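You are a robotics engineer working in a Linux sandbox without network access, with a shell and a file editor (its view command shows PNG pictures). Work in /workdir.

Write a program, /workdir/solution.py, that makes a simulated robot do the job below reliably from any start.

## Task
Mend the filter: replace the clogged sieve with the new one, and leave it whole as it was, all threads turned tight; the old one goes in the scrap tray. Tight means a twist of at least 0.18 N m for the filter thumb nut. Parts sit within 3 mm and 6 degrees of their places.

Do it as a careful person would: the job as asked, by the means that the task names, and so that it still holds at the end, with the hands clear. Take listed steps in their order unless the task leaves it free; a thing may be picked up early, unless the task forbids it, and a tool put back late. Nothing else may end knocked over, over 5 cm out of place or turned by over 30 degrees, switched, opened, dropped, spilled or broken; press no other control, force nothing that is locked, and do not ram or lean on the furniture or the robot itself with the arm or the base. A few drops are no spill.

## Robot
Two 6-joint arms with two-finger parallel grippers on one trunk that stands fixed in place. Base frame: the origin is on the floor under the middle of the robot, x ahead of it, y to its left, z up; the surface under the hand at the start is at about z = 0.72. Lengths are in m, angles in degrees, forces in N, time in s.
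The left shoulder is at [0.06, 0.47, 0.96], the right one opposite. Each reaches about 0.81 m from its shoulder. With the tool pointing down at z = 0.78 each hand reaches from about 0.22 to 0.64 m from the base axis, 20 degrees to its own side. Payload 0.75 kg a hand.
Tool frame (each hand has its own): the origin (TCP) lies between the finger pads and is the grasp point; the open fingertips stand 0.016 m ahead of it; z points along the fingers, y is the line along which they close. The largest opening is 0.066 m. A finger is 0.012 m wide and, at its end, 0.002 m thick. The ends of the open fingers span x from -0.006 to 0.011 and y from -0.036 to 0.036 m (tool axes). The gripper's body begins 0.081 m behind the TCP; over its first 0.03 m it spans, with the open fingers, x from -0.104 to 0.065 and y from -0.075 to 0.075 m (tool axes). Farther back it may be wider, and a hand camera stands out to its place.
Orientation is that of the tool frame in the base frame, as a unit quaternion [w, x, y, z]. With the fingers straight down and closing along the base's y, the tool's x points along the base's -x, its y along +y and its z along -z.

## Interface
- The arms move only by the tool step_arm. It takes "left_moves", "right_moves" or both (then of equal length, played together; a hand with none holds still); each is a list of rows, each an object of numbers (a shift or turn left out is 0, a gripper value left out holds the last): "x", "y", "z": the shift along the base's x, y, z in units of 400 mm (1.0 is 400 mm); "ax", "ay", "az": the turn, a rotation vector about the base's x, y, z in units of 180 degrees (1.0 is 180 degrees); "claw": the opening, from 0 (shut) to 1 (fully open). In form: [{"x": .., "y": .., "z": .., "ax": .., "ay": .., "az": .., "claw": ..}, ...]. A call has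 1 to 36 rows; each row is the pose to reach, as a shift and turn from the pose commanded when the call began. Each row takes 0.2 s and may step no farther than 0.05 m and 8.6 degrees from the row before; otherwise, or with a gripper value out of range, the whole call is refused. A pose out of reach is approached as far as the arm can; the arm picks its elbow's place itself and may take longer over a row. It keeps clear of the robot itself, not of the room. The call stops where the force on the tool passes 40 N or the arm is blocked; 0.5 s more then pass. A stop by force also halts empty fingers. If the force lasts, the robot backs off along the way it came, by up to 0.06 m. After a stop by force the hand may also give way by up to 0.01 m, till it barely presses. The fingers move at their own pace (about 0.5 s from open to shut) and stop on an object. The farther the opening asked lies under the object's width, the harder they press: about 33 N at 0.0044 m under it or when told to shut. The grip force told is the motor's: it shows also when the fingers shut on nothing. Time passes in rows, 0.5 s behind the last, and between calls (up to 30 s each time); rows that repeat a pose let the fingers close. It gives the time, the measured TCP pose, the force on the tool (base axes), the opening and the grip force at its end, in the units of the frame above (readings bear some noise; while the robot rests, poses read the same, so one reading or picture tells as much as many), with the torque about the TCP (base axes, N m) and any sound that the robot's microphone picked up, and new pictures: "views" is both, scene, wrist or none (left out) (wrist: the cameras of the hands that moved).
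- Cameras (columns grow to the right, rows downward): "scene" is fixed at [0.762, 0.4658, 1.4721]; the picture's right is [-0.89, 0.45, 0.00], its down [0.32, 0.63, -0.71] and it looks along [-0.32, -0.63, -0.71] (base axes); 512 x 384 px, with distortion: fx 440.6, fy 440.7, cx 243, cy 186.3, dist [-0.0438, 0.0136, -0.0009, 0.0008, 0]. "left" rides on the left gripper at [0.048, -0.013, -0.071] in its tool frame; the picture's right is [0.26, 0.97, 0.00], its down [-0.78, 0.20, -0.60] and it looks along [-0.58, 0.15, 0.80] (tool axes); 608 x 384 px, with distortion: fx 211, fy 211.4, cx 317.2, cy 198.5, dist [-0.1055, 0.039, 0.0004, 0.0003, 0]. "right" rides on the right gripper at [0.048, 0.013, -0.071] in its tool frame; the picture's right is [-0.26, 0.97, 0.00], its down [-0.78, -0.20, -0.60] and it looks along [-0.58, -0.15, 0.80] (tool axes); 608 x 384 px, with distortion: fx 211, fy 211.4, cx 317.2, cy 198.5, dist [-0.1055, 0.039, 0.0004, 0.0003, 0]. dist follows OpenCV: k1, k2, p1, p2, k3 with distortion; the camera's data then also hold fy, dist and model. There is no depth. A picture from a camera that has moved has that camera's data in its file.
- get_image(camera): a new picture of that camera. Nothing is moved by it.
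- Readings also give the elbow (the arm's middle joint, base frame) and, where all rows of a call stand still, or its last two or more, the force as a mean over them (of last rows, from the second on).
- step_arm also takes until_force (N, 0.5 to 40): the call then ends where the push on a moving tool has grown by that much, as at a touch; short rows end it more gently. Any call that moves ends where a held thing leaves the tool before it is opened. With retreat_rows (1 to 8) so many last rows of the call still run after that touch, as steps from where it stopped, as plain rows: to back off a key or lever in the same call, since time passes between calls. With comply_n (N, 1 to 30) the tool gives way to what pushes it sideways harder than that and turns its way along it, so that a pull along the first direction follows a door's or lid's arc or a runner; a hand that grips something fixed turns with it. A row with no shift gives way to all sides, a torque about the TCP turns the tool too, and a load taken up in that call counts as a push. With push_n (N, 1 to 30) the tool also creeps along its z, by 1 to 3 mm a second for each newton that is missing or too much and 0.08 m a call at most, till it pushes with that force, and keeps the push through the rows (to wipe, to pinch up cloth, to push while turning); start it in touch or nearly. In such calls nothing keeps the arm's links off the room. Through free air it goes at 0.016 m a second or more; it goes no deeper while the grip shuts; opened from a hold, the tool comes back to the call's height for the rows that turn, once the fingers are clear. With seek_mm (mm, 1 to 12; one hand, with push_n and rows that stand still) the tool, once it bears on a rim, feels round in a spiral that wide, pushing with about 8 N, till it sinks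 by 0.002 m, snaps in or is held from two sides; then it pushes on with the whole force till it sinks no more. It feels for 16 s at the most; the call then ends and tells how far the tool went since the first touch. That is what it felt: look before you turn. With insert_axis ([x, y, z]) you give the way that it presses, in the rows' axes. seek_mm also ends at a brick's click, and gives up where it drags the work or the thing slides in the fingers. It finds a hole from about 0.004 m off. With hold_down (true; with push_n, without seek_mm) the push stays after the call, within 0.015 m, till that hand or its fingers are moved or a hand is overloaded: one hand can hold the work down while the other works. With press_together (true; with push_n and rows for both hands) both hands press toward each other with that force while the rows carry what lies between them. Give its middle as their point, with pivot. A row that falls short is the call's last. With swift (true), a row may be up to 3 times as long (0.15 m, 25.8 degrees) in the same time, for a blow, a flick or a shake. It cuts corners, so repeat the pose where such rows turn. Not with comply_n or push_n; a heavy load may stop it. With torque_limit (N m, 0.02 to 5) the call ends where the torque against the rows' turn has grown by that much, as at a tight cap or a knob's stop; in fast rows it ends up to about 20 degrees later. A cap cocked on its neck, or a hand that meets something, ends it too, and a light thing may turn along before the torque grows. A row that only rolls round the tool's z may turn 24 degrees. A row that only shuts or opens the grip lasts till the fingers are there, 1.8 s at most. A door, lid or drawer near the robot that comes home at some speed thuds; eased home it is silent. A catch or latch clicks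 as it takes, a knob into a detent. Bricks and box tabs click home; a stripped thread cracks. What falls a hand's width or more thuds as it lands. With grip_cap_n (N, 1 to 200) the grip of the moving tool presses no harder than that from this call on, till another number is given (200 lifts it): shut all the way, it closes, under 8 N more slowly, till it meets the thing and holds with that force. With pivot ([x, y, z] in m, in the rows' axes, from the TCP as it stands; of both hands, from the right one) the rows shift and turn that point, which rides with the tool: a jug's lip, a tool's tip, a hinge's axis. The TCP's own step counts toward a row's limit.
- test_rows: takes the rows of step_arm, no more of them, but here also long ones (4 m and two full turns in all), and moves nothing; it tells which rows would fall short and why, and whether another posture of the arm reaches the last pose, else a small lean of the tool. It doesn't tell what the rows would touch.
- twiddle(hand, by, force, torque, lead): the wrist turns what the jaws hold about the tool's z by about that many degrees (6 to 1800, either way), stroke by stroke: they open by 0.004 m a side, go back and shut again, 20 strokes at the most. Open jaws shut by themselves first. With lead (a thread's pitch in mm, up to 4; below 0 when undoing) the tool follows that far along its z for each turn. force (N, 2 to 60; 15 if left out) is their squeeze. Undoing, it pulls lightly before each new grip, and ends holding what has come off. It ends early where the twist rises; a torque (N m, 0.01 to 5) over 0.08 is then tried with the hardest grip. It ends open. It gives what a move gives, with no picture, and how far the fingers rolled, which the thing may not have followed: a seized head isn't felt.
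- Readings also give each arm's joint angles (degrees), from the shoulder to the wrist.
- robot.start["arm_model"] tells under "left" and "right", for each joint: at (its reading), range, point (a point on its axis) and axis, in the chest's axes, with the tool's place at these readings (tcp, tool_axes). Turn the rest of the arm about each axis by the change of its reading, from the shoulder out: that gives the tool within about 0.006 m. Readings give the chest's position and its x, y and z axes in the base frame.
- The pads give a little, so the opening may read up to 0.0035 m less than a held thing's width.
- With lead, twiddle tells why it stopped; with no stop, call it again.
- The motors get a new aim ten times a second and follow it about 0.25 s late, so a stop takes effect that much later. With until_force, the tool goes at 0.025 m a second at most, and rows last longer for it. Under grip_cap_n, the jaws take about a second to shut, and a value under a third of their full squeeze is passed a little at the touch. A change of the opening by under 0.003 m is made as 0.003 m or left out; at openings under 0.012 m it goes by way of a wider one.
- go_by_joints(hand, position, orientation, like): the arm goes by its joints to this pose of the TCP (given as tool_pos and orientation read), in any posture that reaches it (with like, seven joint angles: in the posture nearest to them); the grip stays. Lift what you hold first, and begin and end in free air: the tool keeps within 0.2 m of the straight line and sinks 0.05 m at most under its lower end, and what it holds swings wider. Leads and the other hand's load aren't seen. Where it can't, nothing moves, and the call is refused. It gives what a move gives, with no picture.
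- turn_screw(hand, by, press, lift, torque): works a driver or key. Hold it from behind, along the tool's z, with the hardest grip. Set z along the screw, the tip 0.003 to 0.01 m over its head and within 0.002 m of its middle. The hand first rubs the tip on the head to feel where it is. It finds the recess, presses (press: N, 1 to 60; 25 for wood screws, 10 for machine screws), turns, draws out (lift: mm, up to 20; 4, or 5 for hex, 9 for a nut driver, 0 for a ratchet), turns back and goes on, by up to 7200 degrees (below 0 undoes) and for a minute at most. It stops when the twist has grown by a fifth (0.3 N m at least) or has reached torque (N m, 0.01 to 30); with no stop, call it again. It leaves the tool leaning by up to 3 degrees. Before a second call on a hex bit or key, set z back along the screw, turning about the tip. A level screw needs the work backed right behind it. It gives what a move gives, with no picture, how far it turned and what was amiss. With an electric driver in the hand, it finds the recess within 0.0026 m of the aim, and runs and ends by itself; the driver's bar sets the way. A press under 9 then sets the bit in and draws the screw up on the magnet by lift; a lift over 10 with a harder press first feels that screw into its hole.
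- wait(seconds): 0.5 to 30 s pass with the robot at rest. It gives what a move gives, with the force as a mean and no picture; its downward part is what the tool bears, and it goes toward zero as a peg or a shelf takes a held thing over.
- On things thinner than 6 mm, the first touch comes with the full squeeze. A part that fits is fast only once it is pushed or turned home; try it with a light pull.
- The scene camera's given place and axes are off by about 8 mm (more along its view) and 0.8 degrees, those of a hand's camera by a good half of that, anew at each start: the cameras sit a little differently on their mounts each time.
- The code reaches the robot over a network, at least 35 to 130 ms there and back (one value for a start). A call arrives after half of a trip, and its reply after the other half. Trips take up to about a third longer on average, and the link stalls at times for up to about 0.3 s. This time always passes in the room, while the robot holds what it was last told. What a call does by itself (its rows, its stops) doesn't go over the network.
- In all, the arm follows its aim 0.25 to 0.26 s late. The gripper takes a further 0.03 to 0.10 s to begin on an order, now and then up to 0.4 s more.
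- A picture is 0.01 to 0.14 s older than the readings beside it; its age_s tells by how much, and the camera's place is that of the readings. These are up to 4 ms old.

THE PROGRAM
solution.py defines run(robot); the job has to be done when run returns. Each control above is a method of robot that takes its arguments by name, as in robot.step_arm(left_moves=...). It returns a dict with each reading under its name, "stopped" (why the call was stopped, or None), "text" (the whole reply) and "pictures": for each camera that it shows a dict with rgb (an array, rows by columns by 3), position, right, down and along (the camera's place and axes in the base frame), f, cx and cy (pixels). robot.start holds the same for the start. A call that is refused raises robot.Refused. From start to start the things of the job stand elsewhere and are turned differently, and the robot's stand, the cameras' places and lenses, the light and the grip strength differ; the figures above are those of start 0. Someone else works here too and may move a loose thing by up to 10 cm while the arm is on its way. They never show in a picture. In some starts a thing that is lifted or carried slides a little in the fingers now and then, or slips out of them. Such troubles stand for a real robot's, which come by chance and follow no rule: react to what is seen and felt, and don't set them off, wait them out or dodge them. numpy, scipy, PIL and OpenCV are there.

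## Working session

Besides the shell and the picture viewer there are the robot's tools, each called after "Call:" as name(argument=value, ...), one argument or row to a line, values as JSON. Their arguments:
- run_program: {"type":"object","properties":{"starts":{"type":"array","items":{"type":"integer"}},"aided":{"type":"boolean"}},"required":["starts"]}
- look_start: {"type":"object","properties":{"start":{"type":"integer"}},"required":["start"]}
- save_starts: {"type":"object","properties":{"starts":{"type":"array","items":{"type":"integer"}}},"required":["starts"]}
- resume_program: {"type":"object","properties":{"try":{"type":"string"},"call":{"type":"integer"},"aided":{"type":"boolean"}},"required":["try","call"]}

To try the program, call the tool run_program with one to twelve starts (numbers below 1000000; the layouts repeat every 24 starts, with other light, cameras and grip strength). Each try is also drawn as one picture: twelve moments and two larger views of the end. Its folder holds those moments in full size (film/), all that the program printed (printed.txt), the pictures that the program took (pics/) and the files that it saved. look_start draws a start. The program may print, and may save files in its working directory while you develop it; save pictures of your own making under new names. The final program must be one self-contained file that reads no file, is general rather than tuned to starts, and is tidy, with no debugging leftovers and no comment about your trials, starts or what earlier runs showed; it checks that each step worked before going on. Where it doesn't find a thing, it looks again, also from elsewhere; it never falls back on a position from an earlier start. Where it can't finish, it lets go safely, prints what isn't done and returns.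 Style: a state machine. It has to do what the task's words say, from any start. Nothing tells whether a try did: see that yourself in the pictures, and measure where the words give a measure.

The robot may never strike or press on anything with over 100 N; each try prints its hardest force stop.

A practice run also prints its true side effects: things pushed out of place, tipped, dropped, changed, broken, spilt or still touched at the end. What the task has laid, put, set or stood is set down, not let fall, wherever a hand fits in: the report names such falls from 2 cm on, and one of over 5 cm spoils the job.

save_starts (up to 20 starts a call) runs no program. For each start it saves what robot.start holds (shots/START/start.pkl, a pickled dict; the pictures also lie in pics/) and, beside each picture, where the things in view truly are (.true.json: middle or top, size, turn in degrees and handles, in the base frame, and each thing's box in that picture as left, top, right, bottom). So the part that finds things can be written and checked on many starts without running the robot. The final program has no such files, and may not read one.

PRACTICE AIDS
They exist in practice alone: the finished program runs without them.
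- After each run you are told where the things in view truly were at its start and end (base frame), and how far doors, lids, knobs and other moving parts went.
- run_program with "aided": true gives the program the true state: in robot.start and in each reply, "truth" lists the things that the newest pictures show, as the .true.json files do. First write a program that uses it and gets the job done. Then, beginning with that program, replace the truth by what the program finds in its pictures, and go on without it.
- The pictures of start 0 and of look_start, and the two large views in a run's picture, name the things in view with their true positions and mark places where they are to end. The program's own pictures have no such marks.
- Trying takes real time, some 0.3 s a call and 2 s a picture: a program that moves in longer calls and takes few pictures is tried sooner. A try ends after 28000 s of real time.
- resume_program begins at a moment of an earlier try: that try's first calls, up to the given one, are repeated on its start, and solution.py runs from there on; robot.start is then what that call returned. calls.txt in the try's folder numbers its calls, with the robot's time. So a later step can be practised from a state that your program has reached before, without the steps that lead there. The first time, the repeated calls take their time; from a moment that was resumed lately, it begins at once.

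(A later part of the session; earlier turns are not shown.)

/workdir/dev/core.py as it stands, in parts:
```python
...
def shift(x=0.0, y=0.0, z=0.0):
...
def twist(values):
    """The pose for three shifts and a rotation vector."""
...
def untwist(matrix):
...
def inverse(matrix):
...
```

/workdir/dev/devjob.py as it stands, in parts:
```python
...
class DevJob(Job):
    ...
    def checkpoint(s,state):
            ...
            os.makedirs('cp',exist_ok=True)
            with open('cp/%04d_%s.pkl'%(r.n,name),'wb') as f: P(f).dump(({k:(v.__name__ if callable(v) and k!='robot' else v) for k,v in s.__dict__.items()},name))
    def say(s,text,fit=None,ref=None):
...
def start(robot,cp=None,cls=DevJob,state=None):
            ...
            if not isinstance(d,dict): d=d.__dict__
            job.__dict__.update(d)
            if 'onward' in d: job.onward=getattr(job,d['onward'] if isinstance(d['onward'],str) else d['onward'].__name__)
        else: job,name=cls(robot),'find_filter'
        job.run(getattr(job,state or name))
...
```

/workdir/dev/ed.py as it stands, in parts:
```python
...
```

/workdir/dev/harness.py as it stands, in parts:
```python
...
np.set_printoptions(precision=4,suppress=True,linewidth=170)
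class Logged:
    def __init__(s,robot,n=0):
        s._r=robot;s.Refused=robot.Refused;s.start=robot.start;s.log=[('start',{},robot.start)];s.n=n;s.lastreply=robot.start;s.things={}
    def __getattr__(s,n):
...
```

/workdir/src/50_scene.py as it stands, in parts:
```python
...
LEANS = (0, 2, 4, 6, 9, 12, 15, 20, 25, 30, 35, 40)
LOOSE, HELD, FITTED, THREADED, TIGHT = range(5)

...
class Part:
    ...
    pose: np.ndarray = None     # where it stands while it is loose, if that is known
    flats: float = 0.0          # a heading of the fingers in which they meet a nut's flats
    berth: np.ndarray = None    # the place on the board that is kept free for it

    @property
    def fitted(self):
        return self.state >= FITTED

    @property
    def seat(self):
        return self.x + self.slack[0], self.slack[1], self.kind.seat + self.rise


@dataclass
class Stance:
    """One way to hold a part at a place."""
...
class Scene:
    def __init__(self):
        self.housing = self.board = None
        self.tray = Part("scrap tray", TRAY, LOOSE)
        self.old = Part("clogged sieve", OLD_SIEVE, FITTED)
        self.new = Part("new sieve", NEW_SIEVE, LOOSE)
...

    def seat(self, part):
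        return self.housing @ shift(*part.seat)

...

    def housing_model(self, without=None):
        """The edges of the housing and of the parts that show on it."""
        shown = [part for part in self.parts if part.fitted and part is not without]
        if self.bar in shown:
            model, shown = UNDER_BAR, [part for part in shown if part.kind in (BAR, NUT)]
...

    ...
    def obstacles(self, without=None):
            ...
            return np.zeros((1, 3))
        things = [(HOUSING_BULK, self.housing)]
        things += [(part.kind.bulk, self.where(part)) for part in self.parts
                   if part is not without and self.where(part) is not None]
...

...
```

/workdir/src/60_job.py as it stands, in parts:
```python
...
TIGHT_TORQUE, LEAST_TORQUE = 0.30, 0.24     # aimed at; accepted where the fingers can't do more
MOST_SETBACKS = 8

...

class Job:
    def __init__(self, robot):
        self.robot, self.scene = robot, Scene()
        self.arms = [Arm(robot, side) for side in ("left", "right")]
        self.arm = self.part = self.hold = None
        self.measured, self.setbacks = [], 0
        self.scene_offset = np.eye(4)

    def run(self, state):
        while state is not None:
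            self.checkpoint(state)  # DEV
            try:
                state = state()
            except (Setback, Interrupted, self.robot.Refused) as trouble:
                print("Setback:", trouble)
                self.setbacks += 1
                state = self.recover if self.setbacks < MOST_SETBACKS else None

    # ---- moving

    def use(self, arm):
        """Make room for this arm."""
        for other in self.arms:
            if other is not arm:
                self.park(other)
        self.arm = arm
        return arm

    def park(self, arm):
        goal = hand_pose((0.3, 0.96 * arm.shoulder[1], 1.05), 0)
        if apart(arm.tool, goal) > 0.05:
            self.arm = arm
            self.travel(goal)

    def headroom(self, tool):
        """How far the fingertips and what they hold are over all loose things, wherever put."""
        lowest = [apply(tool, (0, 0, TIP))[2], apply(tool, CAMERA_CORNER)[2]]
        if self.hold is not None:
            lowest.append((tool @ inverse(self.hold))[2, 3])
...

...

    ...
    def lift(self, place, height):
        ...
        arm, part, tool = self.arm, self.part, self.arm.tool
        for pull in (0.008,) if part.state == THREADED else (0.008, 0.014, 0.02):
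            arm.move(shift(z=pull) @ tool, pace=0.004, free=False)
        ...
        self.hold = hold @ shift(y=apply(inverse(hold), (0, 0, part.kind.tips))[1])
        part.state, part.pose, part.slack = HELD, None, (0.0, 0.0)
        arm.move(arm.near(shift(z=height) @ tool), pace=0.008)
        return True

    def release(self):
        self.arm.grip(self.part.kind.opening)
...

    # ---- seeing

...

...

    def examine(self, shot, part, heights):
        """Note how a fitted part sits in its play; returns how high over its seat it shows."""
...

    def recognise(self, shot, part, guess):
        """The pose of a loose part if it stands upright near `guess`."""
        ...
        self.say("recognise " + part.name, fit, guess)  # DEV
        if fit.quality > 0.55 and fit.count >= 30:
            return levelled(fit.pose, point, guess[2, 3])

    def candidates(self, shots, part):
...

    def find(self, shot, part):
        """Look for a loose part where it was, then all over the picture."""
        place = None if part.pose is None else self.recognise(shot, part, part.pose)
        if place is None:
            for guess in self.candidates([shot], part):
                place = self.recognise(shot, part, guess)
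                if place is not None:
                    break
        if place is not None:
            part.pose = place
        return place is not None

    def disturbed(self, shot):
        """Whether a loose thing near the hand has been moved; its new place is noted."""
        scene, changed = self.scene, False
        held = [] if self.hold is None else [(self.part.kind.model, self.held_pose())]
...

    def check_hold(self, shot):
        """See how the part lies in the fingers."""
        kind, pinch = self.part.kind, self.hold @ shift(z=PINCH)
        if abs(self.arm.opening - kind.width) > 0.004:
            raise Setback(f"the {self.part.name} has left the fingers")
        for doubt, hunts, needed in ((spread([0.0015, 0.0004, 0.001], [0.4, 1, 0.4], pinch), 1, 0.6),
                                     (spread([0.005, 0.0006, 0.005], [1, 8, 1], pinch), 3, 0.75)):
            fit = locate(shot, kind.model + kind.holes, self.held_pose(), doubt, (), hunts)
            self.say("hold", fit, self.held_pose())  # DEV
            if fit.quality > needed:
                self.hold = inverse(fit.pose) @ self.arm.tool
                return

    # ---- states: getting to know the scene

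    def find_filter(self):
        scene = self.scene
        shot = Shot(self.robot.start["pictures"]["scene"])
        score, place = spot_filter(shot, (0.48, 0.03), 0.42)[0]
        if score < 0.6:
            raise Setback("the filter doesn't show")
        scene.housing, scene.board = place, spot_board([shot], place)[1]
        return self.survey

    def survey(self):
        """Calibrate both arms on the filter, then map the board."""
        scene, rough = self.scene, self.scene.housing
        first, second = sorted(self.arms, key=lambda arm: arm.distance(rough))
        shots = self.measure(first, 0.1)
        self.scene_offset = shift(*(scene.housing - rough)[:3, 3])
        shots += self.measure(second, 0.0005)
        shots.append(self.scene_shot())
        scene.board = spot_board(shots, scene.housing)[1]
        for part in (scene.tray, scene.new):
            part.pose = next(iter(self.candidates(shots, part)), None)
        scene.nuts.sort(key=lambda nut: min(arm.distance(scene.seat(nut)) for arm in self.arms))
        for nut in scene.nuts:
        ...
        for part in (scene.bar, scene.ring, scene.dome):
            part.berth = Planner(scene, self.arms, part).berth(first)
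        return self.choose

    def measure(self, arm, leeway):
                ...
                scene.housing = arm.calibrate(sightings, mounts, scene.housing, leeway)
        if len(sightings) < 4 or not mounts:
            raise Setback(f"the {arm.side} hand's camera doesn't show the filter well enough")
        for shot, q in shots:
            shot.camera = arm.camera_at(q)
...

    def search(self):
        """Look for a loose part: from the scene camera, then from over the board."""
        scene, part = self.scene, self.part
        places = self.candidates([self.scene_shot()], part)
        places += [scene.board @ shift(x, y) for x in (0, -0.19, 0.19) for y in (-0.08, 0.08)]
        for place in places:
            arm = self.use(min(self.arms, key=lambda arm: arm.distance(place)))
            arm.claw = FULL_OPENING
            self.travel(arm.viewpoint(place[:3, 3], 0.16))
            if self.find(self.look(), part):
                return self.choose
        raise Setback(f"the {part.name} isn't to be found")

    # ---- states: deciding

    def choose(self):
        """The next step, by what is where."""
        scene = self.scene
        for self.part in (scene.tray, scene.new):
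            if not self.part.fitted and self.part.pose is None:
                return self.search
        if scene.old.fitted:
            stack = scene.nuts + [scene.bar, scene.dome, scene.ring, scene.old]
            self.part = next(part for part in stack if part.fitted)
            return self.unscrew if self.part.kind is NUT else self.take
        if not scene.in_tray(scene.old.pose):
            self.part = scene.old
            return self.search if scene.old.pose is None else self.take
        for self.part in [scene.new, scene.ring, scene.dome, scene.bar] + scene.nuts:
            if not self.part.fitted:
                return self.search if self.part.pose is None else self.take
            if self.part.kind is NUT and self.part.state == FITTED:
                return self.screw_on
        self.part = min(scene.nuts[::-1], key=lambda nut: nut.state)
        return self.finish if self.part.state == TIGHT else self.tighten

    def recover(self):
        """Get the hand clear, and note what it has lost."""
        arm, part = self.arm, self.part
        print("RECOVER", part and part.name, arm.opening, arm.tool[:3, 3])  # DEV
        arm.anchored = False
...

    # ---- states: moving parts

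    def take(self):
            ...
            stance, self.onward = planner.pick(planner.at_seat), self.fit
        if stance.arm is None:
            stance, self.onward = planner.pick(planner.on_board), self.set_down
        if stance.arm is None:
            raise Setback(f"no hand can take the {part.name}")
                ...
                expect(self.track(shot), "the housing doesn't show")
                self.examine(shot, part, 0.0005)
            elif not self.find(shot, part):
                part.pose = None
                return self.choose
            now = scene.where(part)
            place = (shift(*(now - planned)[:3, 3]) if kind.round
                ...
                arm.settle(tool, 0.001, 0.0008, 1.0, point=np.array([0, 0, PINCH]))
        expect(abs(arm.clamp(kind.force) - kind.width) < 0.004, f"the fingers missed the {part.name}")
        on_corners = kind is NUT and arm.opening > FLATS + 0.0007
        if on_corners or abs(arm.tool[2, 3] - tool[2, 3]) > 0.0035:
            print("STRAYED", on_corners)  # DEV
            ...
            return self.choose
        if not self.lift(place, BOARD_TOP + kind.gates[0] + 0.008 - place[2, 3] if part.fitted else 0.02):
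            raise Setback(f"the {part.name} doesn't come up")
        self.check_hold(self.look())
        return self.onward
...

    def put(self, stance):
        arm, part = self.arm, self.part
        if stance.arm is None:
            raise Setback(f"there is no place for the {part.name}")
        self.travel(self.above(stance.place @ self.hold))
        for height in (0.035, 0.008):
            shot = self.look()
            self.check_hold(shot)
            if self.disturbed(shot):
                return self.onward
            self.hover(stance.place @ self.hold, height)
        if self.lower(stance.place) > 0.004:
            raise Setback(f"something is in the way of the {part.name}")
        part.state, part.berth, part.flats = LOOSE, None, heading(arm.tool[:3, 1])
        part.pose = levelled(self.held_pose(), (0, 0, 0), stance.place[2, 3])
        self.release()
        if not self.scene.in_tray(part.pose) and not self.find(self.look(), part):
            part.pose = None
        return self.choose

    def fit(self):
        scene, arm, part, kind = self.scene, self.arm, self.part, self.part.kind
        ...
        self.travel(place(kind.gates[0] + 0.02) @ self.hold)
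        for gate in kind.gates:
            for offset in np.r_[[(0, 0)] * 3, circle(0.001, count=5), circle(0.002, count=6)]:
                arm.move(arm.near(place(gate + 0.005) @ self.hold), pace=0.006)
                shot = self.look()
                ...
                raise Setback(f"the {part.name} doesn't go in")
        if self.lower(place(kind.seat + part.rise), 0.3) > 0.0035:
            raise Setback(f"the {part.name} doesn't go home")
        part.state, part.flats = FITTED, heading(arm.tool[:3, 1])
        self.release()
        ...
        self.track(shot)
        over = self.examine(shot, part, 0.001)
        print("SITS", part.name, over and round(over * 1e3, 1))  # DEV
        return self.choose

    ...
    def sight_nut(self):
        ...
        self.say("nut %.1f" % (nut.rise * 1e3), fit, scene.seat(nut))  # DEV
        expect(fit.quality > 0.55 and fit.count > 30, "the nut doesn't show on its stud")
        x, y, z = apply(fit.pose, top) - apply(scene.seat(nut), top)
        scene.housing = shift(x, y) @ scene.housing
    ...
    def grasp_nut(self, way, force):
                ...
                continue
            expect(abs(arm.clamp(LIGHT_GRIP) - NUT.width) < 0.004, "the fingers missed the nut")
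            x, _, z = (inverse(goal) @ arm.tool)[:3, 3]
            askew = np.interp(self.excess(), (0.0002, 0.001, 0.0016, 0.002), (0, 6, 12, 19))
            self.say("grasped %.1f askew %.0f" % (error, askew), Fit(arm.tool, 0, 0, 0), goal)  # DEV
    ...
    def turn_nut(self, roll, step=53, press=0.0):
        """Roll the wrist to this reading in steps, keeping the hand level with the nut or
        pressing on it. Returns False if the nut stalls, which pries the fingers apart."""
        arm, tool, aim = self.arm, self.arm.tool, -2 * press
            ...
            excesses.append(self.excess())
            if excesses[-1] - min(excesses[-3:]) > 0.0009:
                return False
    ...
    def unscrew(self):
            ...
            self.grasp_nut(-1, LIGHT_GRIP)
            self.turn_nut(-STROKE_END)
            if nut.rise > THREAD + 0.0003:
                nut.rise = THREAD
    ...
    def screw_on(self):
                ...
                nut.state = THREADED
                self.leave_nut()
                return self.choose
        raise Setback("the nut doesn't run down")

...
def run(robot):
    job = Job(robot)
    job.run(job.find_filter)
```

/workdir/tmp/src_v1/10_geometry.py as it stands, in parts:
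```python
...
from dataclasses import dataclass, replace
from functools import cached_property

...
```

```bash
cd /workdir; cat > dev/holdtest.py <<'EOF'
import sys,glob,os;sys.path.insert(0,'/workdir/dev')
from rv import *
if not os.path.exists('tmp/holdset.pkl'):
    D=[]
    for r in ['045_start%d'%k for k in(1,5,7,13,14,19,21)]+['042_start0','033_start3','033_start16']:
        F={}
        for f in fits(r,lambda f:f['text']=='hold'):
            if f['n'] not in F or f['quality']>F[f['n']]['quality']+.1: F[f['n']]=dict(f,run=r)
        D+=list(F.values())[::3]
    pickle.dump(D,open('tmp/holdset.pkl','wb'))
D=pickle.load(open('tmp/holdset.pkl','rb'));rng=np.random.default_rng(0);R={}
def check(s,k,place,tool):
    pinch=inverse(place)@tool@shift(z=.011);m=k.model+k.holes
    fit=locate(s,m,place,spread([0.0015,0.0004,0.001],[0.4,1,0.4],pinch))
    if fit.quality<.75:
        sl=locate(s,m,place,spread([0.005,0.0006,0.005],[1,8,1],pinch),(),3)
        if sl.quality>fit.quality+.1: fit=sl
    return fit
for f in D:
    s=shot(f);k=kind(f);P=f['tool']@shift(z=.011)
    for mode in(0,1):
        d=twist(np.r_[rng.normal()*.002,0,-rng.uniform(.002,.008),0,rng.normal()*4,0]) if mode else np.eye(4)
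        place=P@d@inverse(P)@f['pose'];fit=check(s,k,place,f['tool'])
        e=untwist(inverse(f['pose'])@fit.pose)
        R.setdefault((f['part'],mode),[]).append((fit.quality,np.hypot(*e[:2])*1e3,abs(e[2])*1e3,np.hypot(*e[3:5])))
for k in sorted(R):
    r=np.array(R[k]);print(k,len(r),'q',np.sort(r[:,0])[:3],'xy',np.percentile(r[:,1],[50,90,100]),'z',np.percentile(r[:,2],[50,90,100]),'tilt',np.percentile(r[:,3],[50,90,100]))
EOF
time python dev/holdtest.py
```

```text
('baffle ring', 0) 32 q [0.79 0.82 0.82] xy [0.06 0.18 0.28] z [0.06 0.17 0.29] tilt [0.12 0.25 0.79]
('baffle ring', 1) 32 q [0.79 0.8  0.82] xy [0.11 0.43 0.68] z [0.18 0.57 0.65] tilt [0.28 0.85 1.76]
('clamp bar', 0) 17 q [0.87 0.88 0.89] xy [0.01 0.04 0.05] z [0.02 0.06 0.09] tilt [0.02 0.07 0.08]
('clamp bar', 1) 17 q [0.79 0.86 0.87] xy [0.19 0.4  0.78] z [0.32 0.6  1.17] tilt [0.12 0.32 0.44]
('clogged sieve', 0) 9 q [0.75 0.85 0.88] xy [0.07 1.84 2.48] z [0.09 5.35 5.77] tilt [0.17 2.43 3.81]
('clogged sieve', 1) 9 q [0.64 0.85 0.85] xy [0.27 1.9  2.68] z [0.91 5.23 5.55] tilt [0.48 2.66 4.4 ]
('filter dome', 0) 22 q [0.69 0.69 0.7 ] xy [0.13 0.24 0.33] z [0.12 0.49 0.61] tilt [0.09 0.18 0.32]
('filter dome', 1) 22 q [0.63 0.69 0.73] xy [0.27 0.52 4.57] z [0.15 0.98 2.09] tilt [0.26 0.48 4.76]
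('new sieve', 0) 6 q [0.85 0.9  0.91] xy [0.04 0.11 0.15] z [0.09 0.2  0.24] tilt [0.13 0.18 0.18]
('new sieve', 1) 6 q [0.85 0.88 0.9 ] xy [0.07 0.46 0.81] z [0.22 0.49 0.54] tilt [0.35 0.47 0.48]
('thumb nut', 0) 30 q [0.7  0.75 0.82] xy [0.15 0.32 1.95] z [0.27 0.48 2.58] tilt [0.15 0.44 2.91]
('thumb nut', 1) 30 q [0.67 0.75 0.75] xy [0.55 2.18 2.96] z [0.91 2.86 4.17] tilt [1.03 2.94 4.93]
real	0m22.882s
user	0m21.524s
sys	0m1.500s
```

```bash
cd /workdir; cat > tmp/e.py <<'EOF'
import sys;sys.path.insert(0,'dev')
from ed import edit
edit('50_scene.py',[
('''    flats: float = 0.0 ''','''    trace: np.ndarray = None    # where it was when it got lost
    flats: float = 0.0 '''),
('''        return self.x + self.slack[0], self.slack[1], self.kind.seat + self.rise
''','''        return self.x + self.slack[0], self.slack[1], self.kind.seat + self.rise

    def lose(self, trace):
        self.state, self.pose, self.trace, self.slack = LOOSE, None, trace, (0.0, 0.0)
'''),
('''        self.housing = self.board = None
''','''        self.housing = self.board = None
        self.snags = []         # places at which something unseen was felt
'''),
('''        things = [(HOUSING_BULK, self.housing)]
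''','''        things = [(HOUSING_BULK, self.housing)] + [(RING.bulk, snag) for snag in self.snags]
'''),
('''    def housing_model(self, without=None):
        """The edges of the housing and of the parts that show on it."""
        shown = [part for part in self.parts if part.fitted and part is not without]
''','''    def undone(self):
        """What is still missing from the job."""
        missing = [] if self.in_tray(self.old.pose) else ["the clogged sieve isn't in the tray"]
        missing += [f"the {part.name} isn't in place" for part in self.stack if not part.home]
        return missing + ["a thumb nut isn't tight" for nut in self.nuts if nut.state != TIGHT]

    def housing_model(self):
        """The edges of the housing and of the parts that show on it."""
        shown = [part for part in self.parts if part.fitted]
'''),
('''    def seat(self, part):
        return self.housing''','''    @property
    def stack(self):
        """The parts of the mended filter in the order in which they go on."""
        return [self.new, self.ring, self.dome, self.bar] + self.nuts

    def seat(self, part):
        return self.housing'''),
('''    @property
    def seat(self):''','''    @property
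    def home(self):
        return self.fitted and self.rise < PLAY

    @property
    def seat(self):'''),
('''LOOSE, HELD, FITTED''','''PLAY = 0.003                                # a part may sit this far over its seat
LOOSE, HELD, FITTED'''),
])
edit('60_job.py',[
('MOST_SETBACKS = 8','MOST_STEPS, MOST_SETBACKS = 200, 10'),
('''        part.state, part.pose, part.slack = HELD, None, (0.0, 0.0)
''','''        part.state, part.pose, part.slack, self.failures = HELD, None, (0.0, 0.0), 0
        part.rise = THREAD if part.kind is NUT else 0.0
'''),
('''        if fit.quality > 0.55 and fit.count >= 30:
            return levelled(fit.pose, point, guess[2, 3])
''','''        place = levelled(fit.pose, point, guess[2, 3])
        as_known = guess is part.pose and apart(place, guess) < 0.003
        return place if fit.quality > (0.45 if as_known else 0.55) and fit.count >= 30 else None
'''),
('''            if excesses[-1] - min(excesses[-3:]) > 0.0009:''','''            if np.ptp(excesses[-3:]) > 0.0009 and (step < 20 or excesses[-1] > 0.0009):'''),
('''Returns False if the nut stalls, which pries the fingers apart."""''','''Returns False if the nut stalls: that pries the fingers apart or off."""'''),
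('''            self.turn_nut(-STROKE_END)
            if nut.rise > THREAD + 0.0003:''','''            if not self.turn_nut(-STROKE_END) and nut.rise < PITCH:
                nut.state = TIGHT
            elif nut.rise > THREAD + 0.0003:'''),
('''                    self.leave_nut()
                    return self.choose
        raise Setback("the nut doesn't come tight")''','''                    self.leave_nut()
                    return self.choose if nut.home else self.unscrew
        raise Setback("the nut doesn't come tight")'''),
('''        expect(fit.quality > 0.55 and fit.count > 30, "the nut doesn't show on its stud")
''','''        if fit.quality < 0.45 or fit.count < 30:
            nut.lose(scene.seat(nut))
            raise Setback("the nut doesn't show on its stud")
'''),
('''        for pull in (0.008,) if part.state == THREADED else (0.008, 0.014, 0.02):''','''        for pull in (0.008,) if part.kind is NUT and part.fitted else (0.008, 0.014, 0.02):'''),
('''    job = Job(robot)
    job.run(job.find_filter)''','''    job = Job(robot)
    job.run(job.choose)'''),
('''            elif not self.find(shot, part):
                part.pose = None
                return self.choose
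''','''            elif not self.find(shot, part):
                part.lose(part.pose)
                raise Setback(f"the {part.name} isn't where it was")
'''),
('''        if stance.arm is None:
            raise Setback(f"no hand can take the {part.name}")
''','''        expect(stance.arm, f"no hand can take the {part.name}")
'''),
('''        if not self.lift(place, BOARD_TOP + kind.gates[0] + 0.008 - place[2, 3] if part.fitted else 0.02):
            raise Setback(f"the {part.name} doesn't come up")
''','''        height = max(BOARD_TOP + kind.gates[0] + 0.008 - place[2, 3], 0.01) if part.fitted else 0.02
        expect(self.lift(place, height), f"the {part.name} doesn't come up")
'''),
('''        expect(abs(arm.clamp(kind.force) - kind.width) < 0.004, f"the fingers missed the {part.name}")
''','''        arm.clamp(kind.force)
        expect(self.gripping(), f"the fingers missed the {part.name}")
'''),
('''            expect(abs(arm.clamp(LIGHT_GRIP) - NUT.width) < 0.004, "the fingers missed the nut")
''','''            arm.clamp(LIGHT_GRIP)
            expect(self.gripping(), "the fingers missed the nut")
'''),
('''                self.examine(shot, part, 0.0005)
''','''                self.examine(shot, part, 0.0012, 0.0005)
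'''),
('''        if self.lower(place(kind.seat + part.rise), 0.3) > 0.0035:
            raise Setback(f"the {part.name} doesn't go home")
''','''        expect(self.lower(place(kind.seat + part.rise), 0.3) < 0.0035,
               f"the {part.name} doesn't go home")
'''),
('''        over = self.examine(shot, part, 0.001)
        print("SITS", part.name, over and round(over * 1e3, 1))  # DEV
''','''        over = self.examine(shot, part, 0.0012, 0.001)
        print("SITS", part.name, over and round(over * 1e3, 1))  # DEV
        if over is None or over > PLAY:
            part.lose(scene.seat(part))
            raise Setback(f"the {part.name} doesn't show in its place")
'''),
('''        if len(sightings) < 4 or not mounts:
            raise Setback(f"the {arm.side} hand's camera doesn't show the filter well enough")
''','''        expect(len(sightings) > 3 and mounts, f"the {arm.side} hand's camera misses the filter")
'''),
('''            part.berth = Planner(scene, self.arms, part).berth(first)
''','''            part.berth = Planner(scene, self.arms, part).berth(first)
        self.surveyed = True
'''),
],[
('class Job:','    # ---- moving','''class Job:
    def __init__(self, robot):
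        self.robot, self.scene = robot, Scene()
        self.troubles = Setback, Interrupted, robot.Refused, ValueError
        self.arms = [Arm(robot, side) for side in ("left", "right")]
        self.arm, self.part = self.arms[0], self.scene.old      # at work
        self.hold = None                # the tool's pose in the frame of a part that it holds
        self.onward = self.set_down     # the state that takes the held part to its place
        self.setbacks = self.failures = 0                       # in all; with this hold
        self.surveyed, self.scene_offset = False, np.eye(4)

    def run(self, state):
        for _ in range(MOST_STEPS):
            self.checkpoint(state)  # DEV
            try:
                state = state()
            except self.troubles as trouble:
                print("Setback:", trouble)
                if isinstance(trouble, ValueError): __import__("traceback").print_exc(file=__import__("sys").stdout)  # DEV
                self.setbacks += 1
                state = self.recover
            if state is None or self.setbacks > MOST_SETBACKS:
                break
        self.wind_up(finished=state is None)

    def wind_up(self, finished):
        """Let go of what is held, take the hands clear and tell how the job stands."""
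        steps = [] if finished else [self.recover, self.set_down, self.let_go]
        for step in steps + [partial(self.park, arm) for arm in self.arms]:
            try:
                if self.hold is not None or step not in steps[1:]:
                    step()
            except self.troubles as trouble:
                print("Setback:", trouble)
        missing = self.scene.undone() or ([] if finished else ["the last check"])
        print("Not done: " + "; ".join(missing) if missing else "The filter is mended.")

'''),
('    def release(self):','    # ---- seeing','''    def gripping(self):
        return abs(self.arm.opening - self.part.kind.width) < 0.004

    def release(self):
        self.arm.grip(self.part.kind.opening)
        self.hold = None
        self.arm.move(self.arm.near(shift(z=HOVER) @ self.arm.tool), pace=0.01)

    def let_go(self):
        """Set the held part on whatever lies under it."""
        self.lower(self.scene.grounded(self.held_pose()))
        self.part.lose(self.held_pose())
        self.release()

'''),
('    def examine(self','    def recognise(','''    def examine(self, shot, part, play, heights, hunts=1):
        """Note how a part sits in the housing's play; returns how high over its seat it shows."""
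        scene, kind, top = self.scene, part.kind, (0, 0, part.kind.bulk[-1].top)
        others = [(PLATE + CUP[:2], scene.housing)] if kind is not DOME else []
        fit = locate(shot, kind.model + kind.holes, scene.seat(part),
                     spread([play, play, heights], [450 * play, 450 * play, 0.6], shift(*top)),
                     others + scene.occluders(part), hunts, 0.6)
        self.say("examine " + part.name, fit, scene.seat(part))  # DEV
        if fit.quality < 0.5 or fit.count < 20:
            return None
        x, y, z = apply(inverse(scene.housing) @ fit.pose, top) - top
        part.slack = x - part.x, y
        return z - part.seat[2]

    def find_seated(self, shot, part):
        """Look for a lost part in its seat, or stuck over it."""
        self.track(shot)
        over = self.examine(shot, part, 0.003, 0.008, hunts=5)
        if over is None or over + part.rise < -PLAY:
            part.slack = 0.0, 0.0
            return False
        part.state, part.rise = FITTED, part.rise + over
        return True

'''),
('    def find(self','    def disturbed(','''    def find(self, shot, part):
        """Look for a loose part where it was, then all over the picture. The clogged sieve may
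        lie in the tray any way up."""
        scene = self.scene
        place = None if part.pose is None else self.recognise(shot, part, part.pose)
        for guess in self.candidates([shot], part) if place is None else []:
            scrapped = part is scene.old and scene.in_tray(guess, 0.015)
            place = guess if scrapped else self.recognise(shot, part, guess)
            if place is not None:
                break
        if place is not None:
            part.pose = place
        return place is not None

'''),
('    def check_hold(self','    def survey(','''    def check_hold(self, shot):
        """See how the part lies in the fingers: it may have slid."""
        kind, pinch = self.part.kind, self.hold @ shift(z=PINCH)
        expect(self.gripping(), f"the {self.part.name} has left the fingers")
        model, place = kind.model + kind.holes, self.held_pose()
        fit = locate(shot, model, place, spread([0.0015, 0.0004, 0.001], [0.4, 1, 0.4], pinch))
        if fit.quality < 0.75:
            slid = locate(shot, model, place, spread([0.005, 0.0006, 0.005], [1, 8, 1], pinch),
                          hunts=3)
            fit = slid if slid.quality > fit.quality + 0.1 else fit
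        self.say("hold", fit, place)  # DEV
        if fit.quality > 0.58:
            self.hold = inverse(fit.pose) @ self.arm.tool

    def view(self, place, distance=0.16):
        """A picture of a place from the nearer hand."""
        arm = self.use(min(self.arms, key=lambda arm: arm.distance(place)))
        arm.claw = FULL_OPENING
        self.travel(arm.viewpoint(place[:3, 3], distance))
        return self.look()

    # ---- states: getting to know the scene

    def find_filter(self):
        """Look from the scene camera; after a setback with the arms aside, or from a hand."""
        scene, middle, attempt = self.scene, (0.48, 0.03), self.setbacks % 4
        for arm in self.arms if attempt == 1 else []:
            self.park(arm)
        shot = (self.scene_shot() if attempt < 2 else
                self.view(shift(middle[0], 0.1 * (-1) ** attempt, BOARD_TOP), 0.24))
        score, place = spot_filter(shot, middle, 0.42)[0]
        expect(score > 0.6, "the filter doesn't show")
        scene.housing, scene.board = place, spot_board([shot], place)[1]
        return self.survey

'''),
('    def search(self','    # ---- states: moving parts','''    def search(self):
        """Look for a lost part: where it was last, where the scene camera suggests, all over."""
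        scene, part = self.scene, self.part
        seat = scene.seat(part)
        places = [] if part.trace is None else [scene.grounded(part.trace)]
        if places and part is not scene.tray and apart(places[0], seat) < 0.05:
            if self.find_seated(self.view(seat @ shift(z=part.kind.bulk[-1].top), 0.05), part):
                return self.choose
        places += self.candidates([self.scene_shot()], part)
        places += [scene.board @ shift(x, y) for x in (0, -0.19, 0.19) for y in (-0.08, 0.08)]
        for place in places:
            if self.find(self.view(place, 0.14 + 0.03 * (self.setbacks % 3)), part):
                return self.choose
        raise Setback(f"the {part.name} isn't to be found")

    # ---- states: deciding

    def choose(self):
        """The next step, by what is where."""
        scene = self.scene
        if not self.surveyed:
            return self.find_filter
        for self.part in scene.parts:
            if not self.part.fitted and self.part.pose is None:
                return self.search
        if not scene.in_tray(scene.old.pose):
            over = scene.nuts + [scene.bar, scene.dome, scene.ring] if scene.old.fitted else []
            self.part = next((part for part in over if part.fitted), scene.old)
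            return self.unscrew if self.part.kind is NUT else self.take
        for self.part in scene.stack:
            if self.part.kind is NUT and self.part.state == FITTED:
                return self.screw_on
            if not self.part.home and self.part.state < THREADED:
                return self.take
        self.part = min(scene.nuts[::-1], key=lambda nut: nut.state)
        return self.inspect if self.part.state == TIGHT else self.tighten

    def recover(self):
        """Get the hand clear and note what it has lost. A part that has twice failed to reach
        its place is set down, to be taken afresh."""
        arm, part = self.arm, self.part
        arm.anchor()
        print("RECOVER", part.name, arm.opening, arm.tool[:3, 3])  # DEV
        if self.hold is not None and not self.gripping():
            part.lose(self.held_pose())
            self.hold = None
            self.scene_shot(); print("LOST", self.robot.tr(part.name))  # DEV
        if self.hold is None:
            arm.grip(max(arm.opening, min(part.kind.opening, FULL_OPENING)))
        if self.headroom(arm.tool) < 0.05:
            arm.move(arm.near(shift(z=0.03) @ arm.tool), pace=0.008)
        self.failures += 1
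        if self.failures > 1:
            self.onward = self.set_down
        return self.choose if self.hold is None else self.onward

    def inspect(self):
        """A last look at the whole filter and at the tray."""
        scene = self.scene
        expect(self.track(self.view(scene.housing @ shift(z=NUT.seat), 0.08)),
               "the filter doesn't show whole")
        self.confirm(self.view(scene.tray.pose, 0.12), scene.tray, scene.old)
        return self.choose if scene.undone() else None

    def confirm(self, shot, *parts):
        """Loose parts that the picture doesn't show count as lost."""
        for part in parts:
            if not self.find(shot, part):
                part.lose(part.pose)
                raise Setback(f"the {part.name} isn't where it should be")

'''),
('    def put(self','    def fit(self','''    def put(self, stance):
        scene, arm, part = self.scene, self.arm, self.part
        expect(stance.arm, f"there is no place for the {part.name}")
        self.travel(self.above(stance.place @ self.hold))
        for height in (0.035, 0.008):
            shot = self.look()
            self.check_hold(shot)
            if self.disturbed(shot):
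                return self.onward
            self.hover(stance.place @ self.hold, height)
        if self.lower(stance.place) > 0.009:
            scene.snags.append(stance.place)
            raise Setback(f"something is in the way of the {part.name}")
        part.state, part.berth, part.flats = LOOSE, None, heading(arm.tool[:3, 1])
        part.pose = levelled(self.held_pose(), (0, 0, 0), stance.place[2, 3])
        self.release()
        self.confirm(self.look(), part, *[scene.tray] * scene.in_tray(part.pose))
        return self.choose

''')])
edit('60_job.py',[('''            elif not self.find(shot, part):
                part.lose(part.pose)
                raise Setback(f"the {part.name} isn't where it was")
''','''            else:
                self.confirm(shot, part)
''')])
edit('10_geometry.py',[('import cached_property','import cached_property, partial')])
EOF
python tmp/e.py; sed -i "s/job,name=cls(robot),'find_filter'/job,name=cls(robot),'choose'/; s/if callable(v) and k!='robot' else v) for k,v in s.__dict__.items()}/if callable(v) and k!='robot' else v) for k,v in s.__dict__.items() if k!='troubles'}/; s/            job.__dict__.update(d)/            job.__dict__.update(dict(dict(surveyed=True,failures=0),**d));job.troubles=Setback,Interrupted,robot.Refused,ValueError;job.scene.__dict__.setdefault('snags',[])/" dev/devjob.py
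cat > strip.sh <<'EOF'
#!/bin/bash
cd /workdir; cat src/*.py | grep -v '# DEV$' | python -c "
import sys,re
print(re.sub(r'\n\n\n(    \S)',r'\n\n\1',sys.stdin.read()),end='')" > ${1:-solution.py}
EOF
chmod +x strip.sh; ./build.sh; ./strip.sh tmp/final.py; python -m pyflakes tmp/final.py 2>&1 | head; python -c "import sys;sys.path.insert(0,'tmp');import final"; awk 'length>100' tmp/final.py; wc -l tmp/final.py; grep -n "say\|checkpoint\|print" tmp/final.py
```

```text
python3.13: No module named pyflakes
        """Score maps for a block's outline, with `inside` in it and `outside` in a band round it."""
            up, over = (arm.near(shift(z=max(height - end[2, 3], 0)) @ end) for end in (start, goal))
                if self.enter(shift(*offset) @ place(gate), min(0.006, gate - kind.seat - part.rise)):
1925 tmp/final.py
1257:                print("Setback:", trouble)
1272:                print("Setback:", trouble)
1274:        print("Not done: " + "; ".join(missing) if missing else "The filter is mended.")
```

```bash
cd /workdir; python - <<'EOF'
p='dev/harness.py';s=open(p).read()
s=s.replace("            s.n+=1\n","            s.n+=1\n            if s.n>s.cap: raise RuntimeError('call cap')\n").replace("class Logged:\n","class Logged:\n    cap=1750\n")
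open(p,'w').write(s)
import sys;sys.path.insert(0,'dev')
from ed import edit
edit('20_vision.py',[('''"""Score maps for a block's outline, with `inside` in it and `outside` in a band round it."""''','''"""Score maps for a block's outline: `inside` in it, `outside` in a band round it."""''')])
edit('60_job.py',[('''            up, over = (arm.near(shift(z=max(height - end[2, 3], 0)) @ end) for end in (start, goal))''','''            up, over = (arm.near(shift(z=max(height - end[2, 3], 0)) @ end)
                        for end in (start, goal))'''),
('''        for gate in kind.gates:
            for offset''','''        for gate in kind.gates:
            depth = min(0.006, gate - kind.seat - part.rise)
            for offset'''),
('''place(gate), min(0.006, gate - kind.seat - part.rise)):''','''place(gate), depth):''')])
EOF
./build.sh; python -c "import sys;sys.path.insert(0,'dev');import devjob"; cat solution.py; rm -rf runs/045_start0/pics
```

```text
import sys;sys.path.insert(0,'/workdir/dev')
from devjob import *
def run(robot): start(robot)
```

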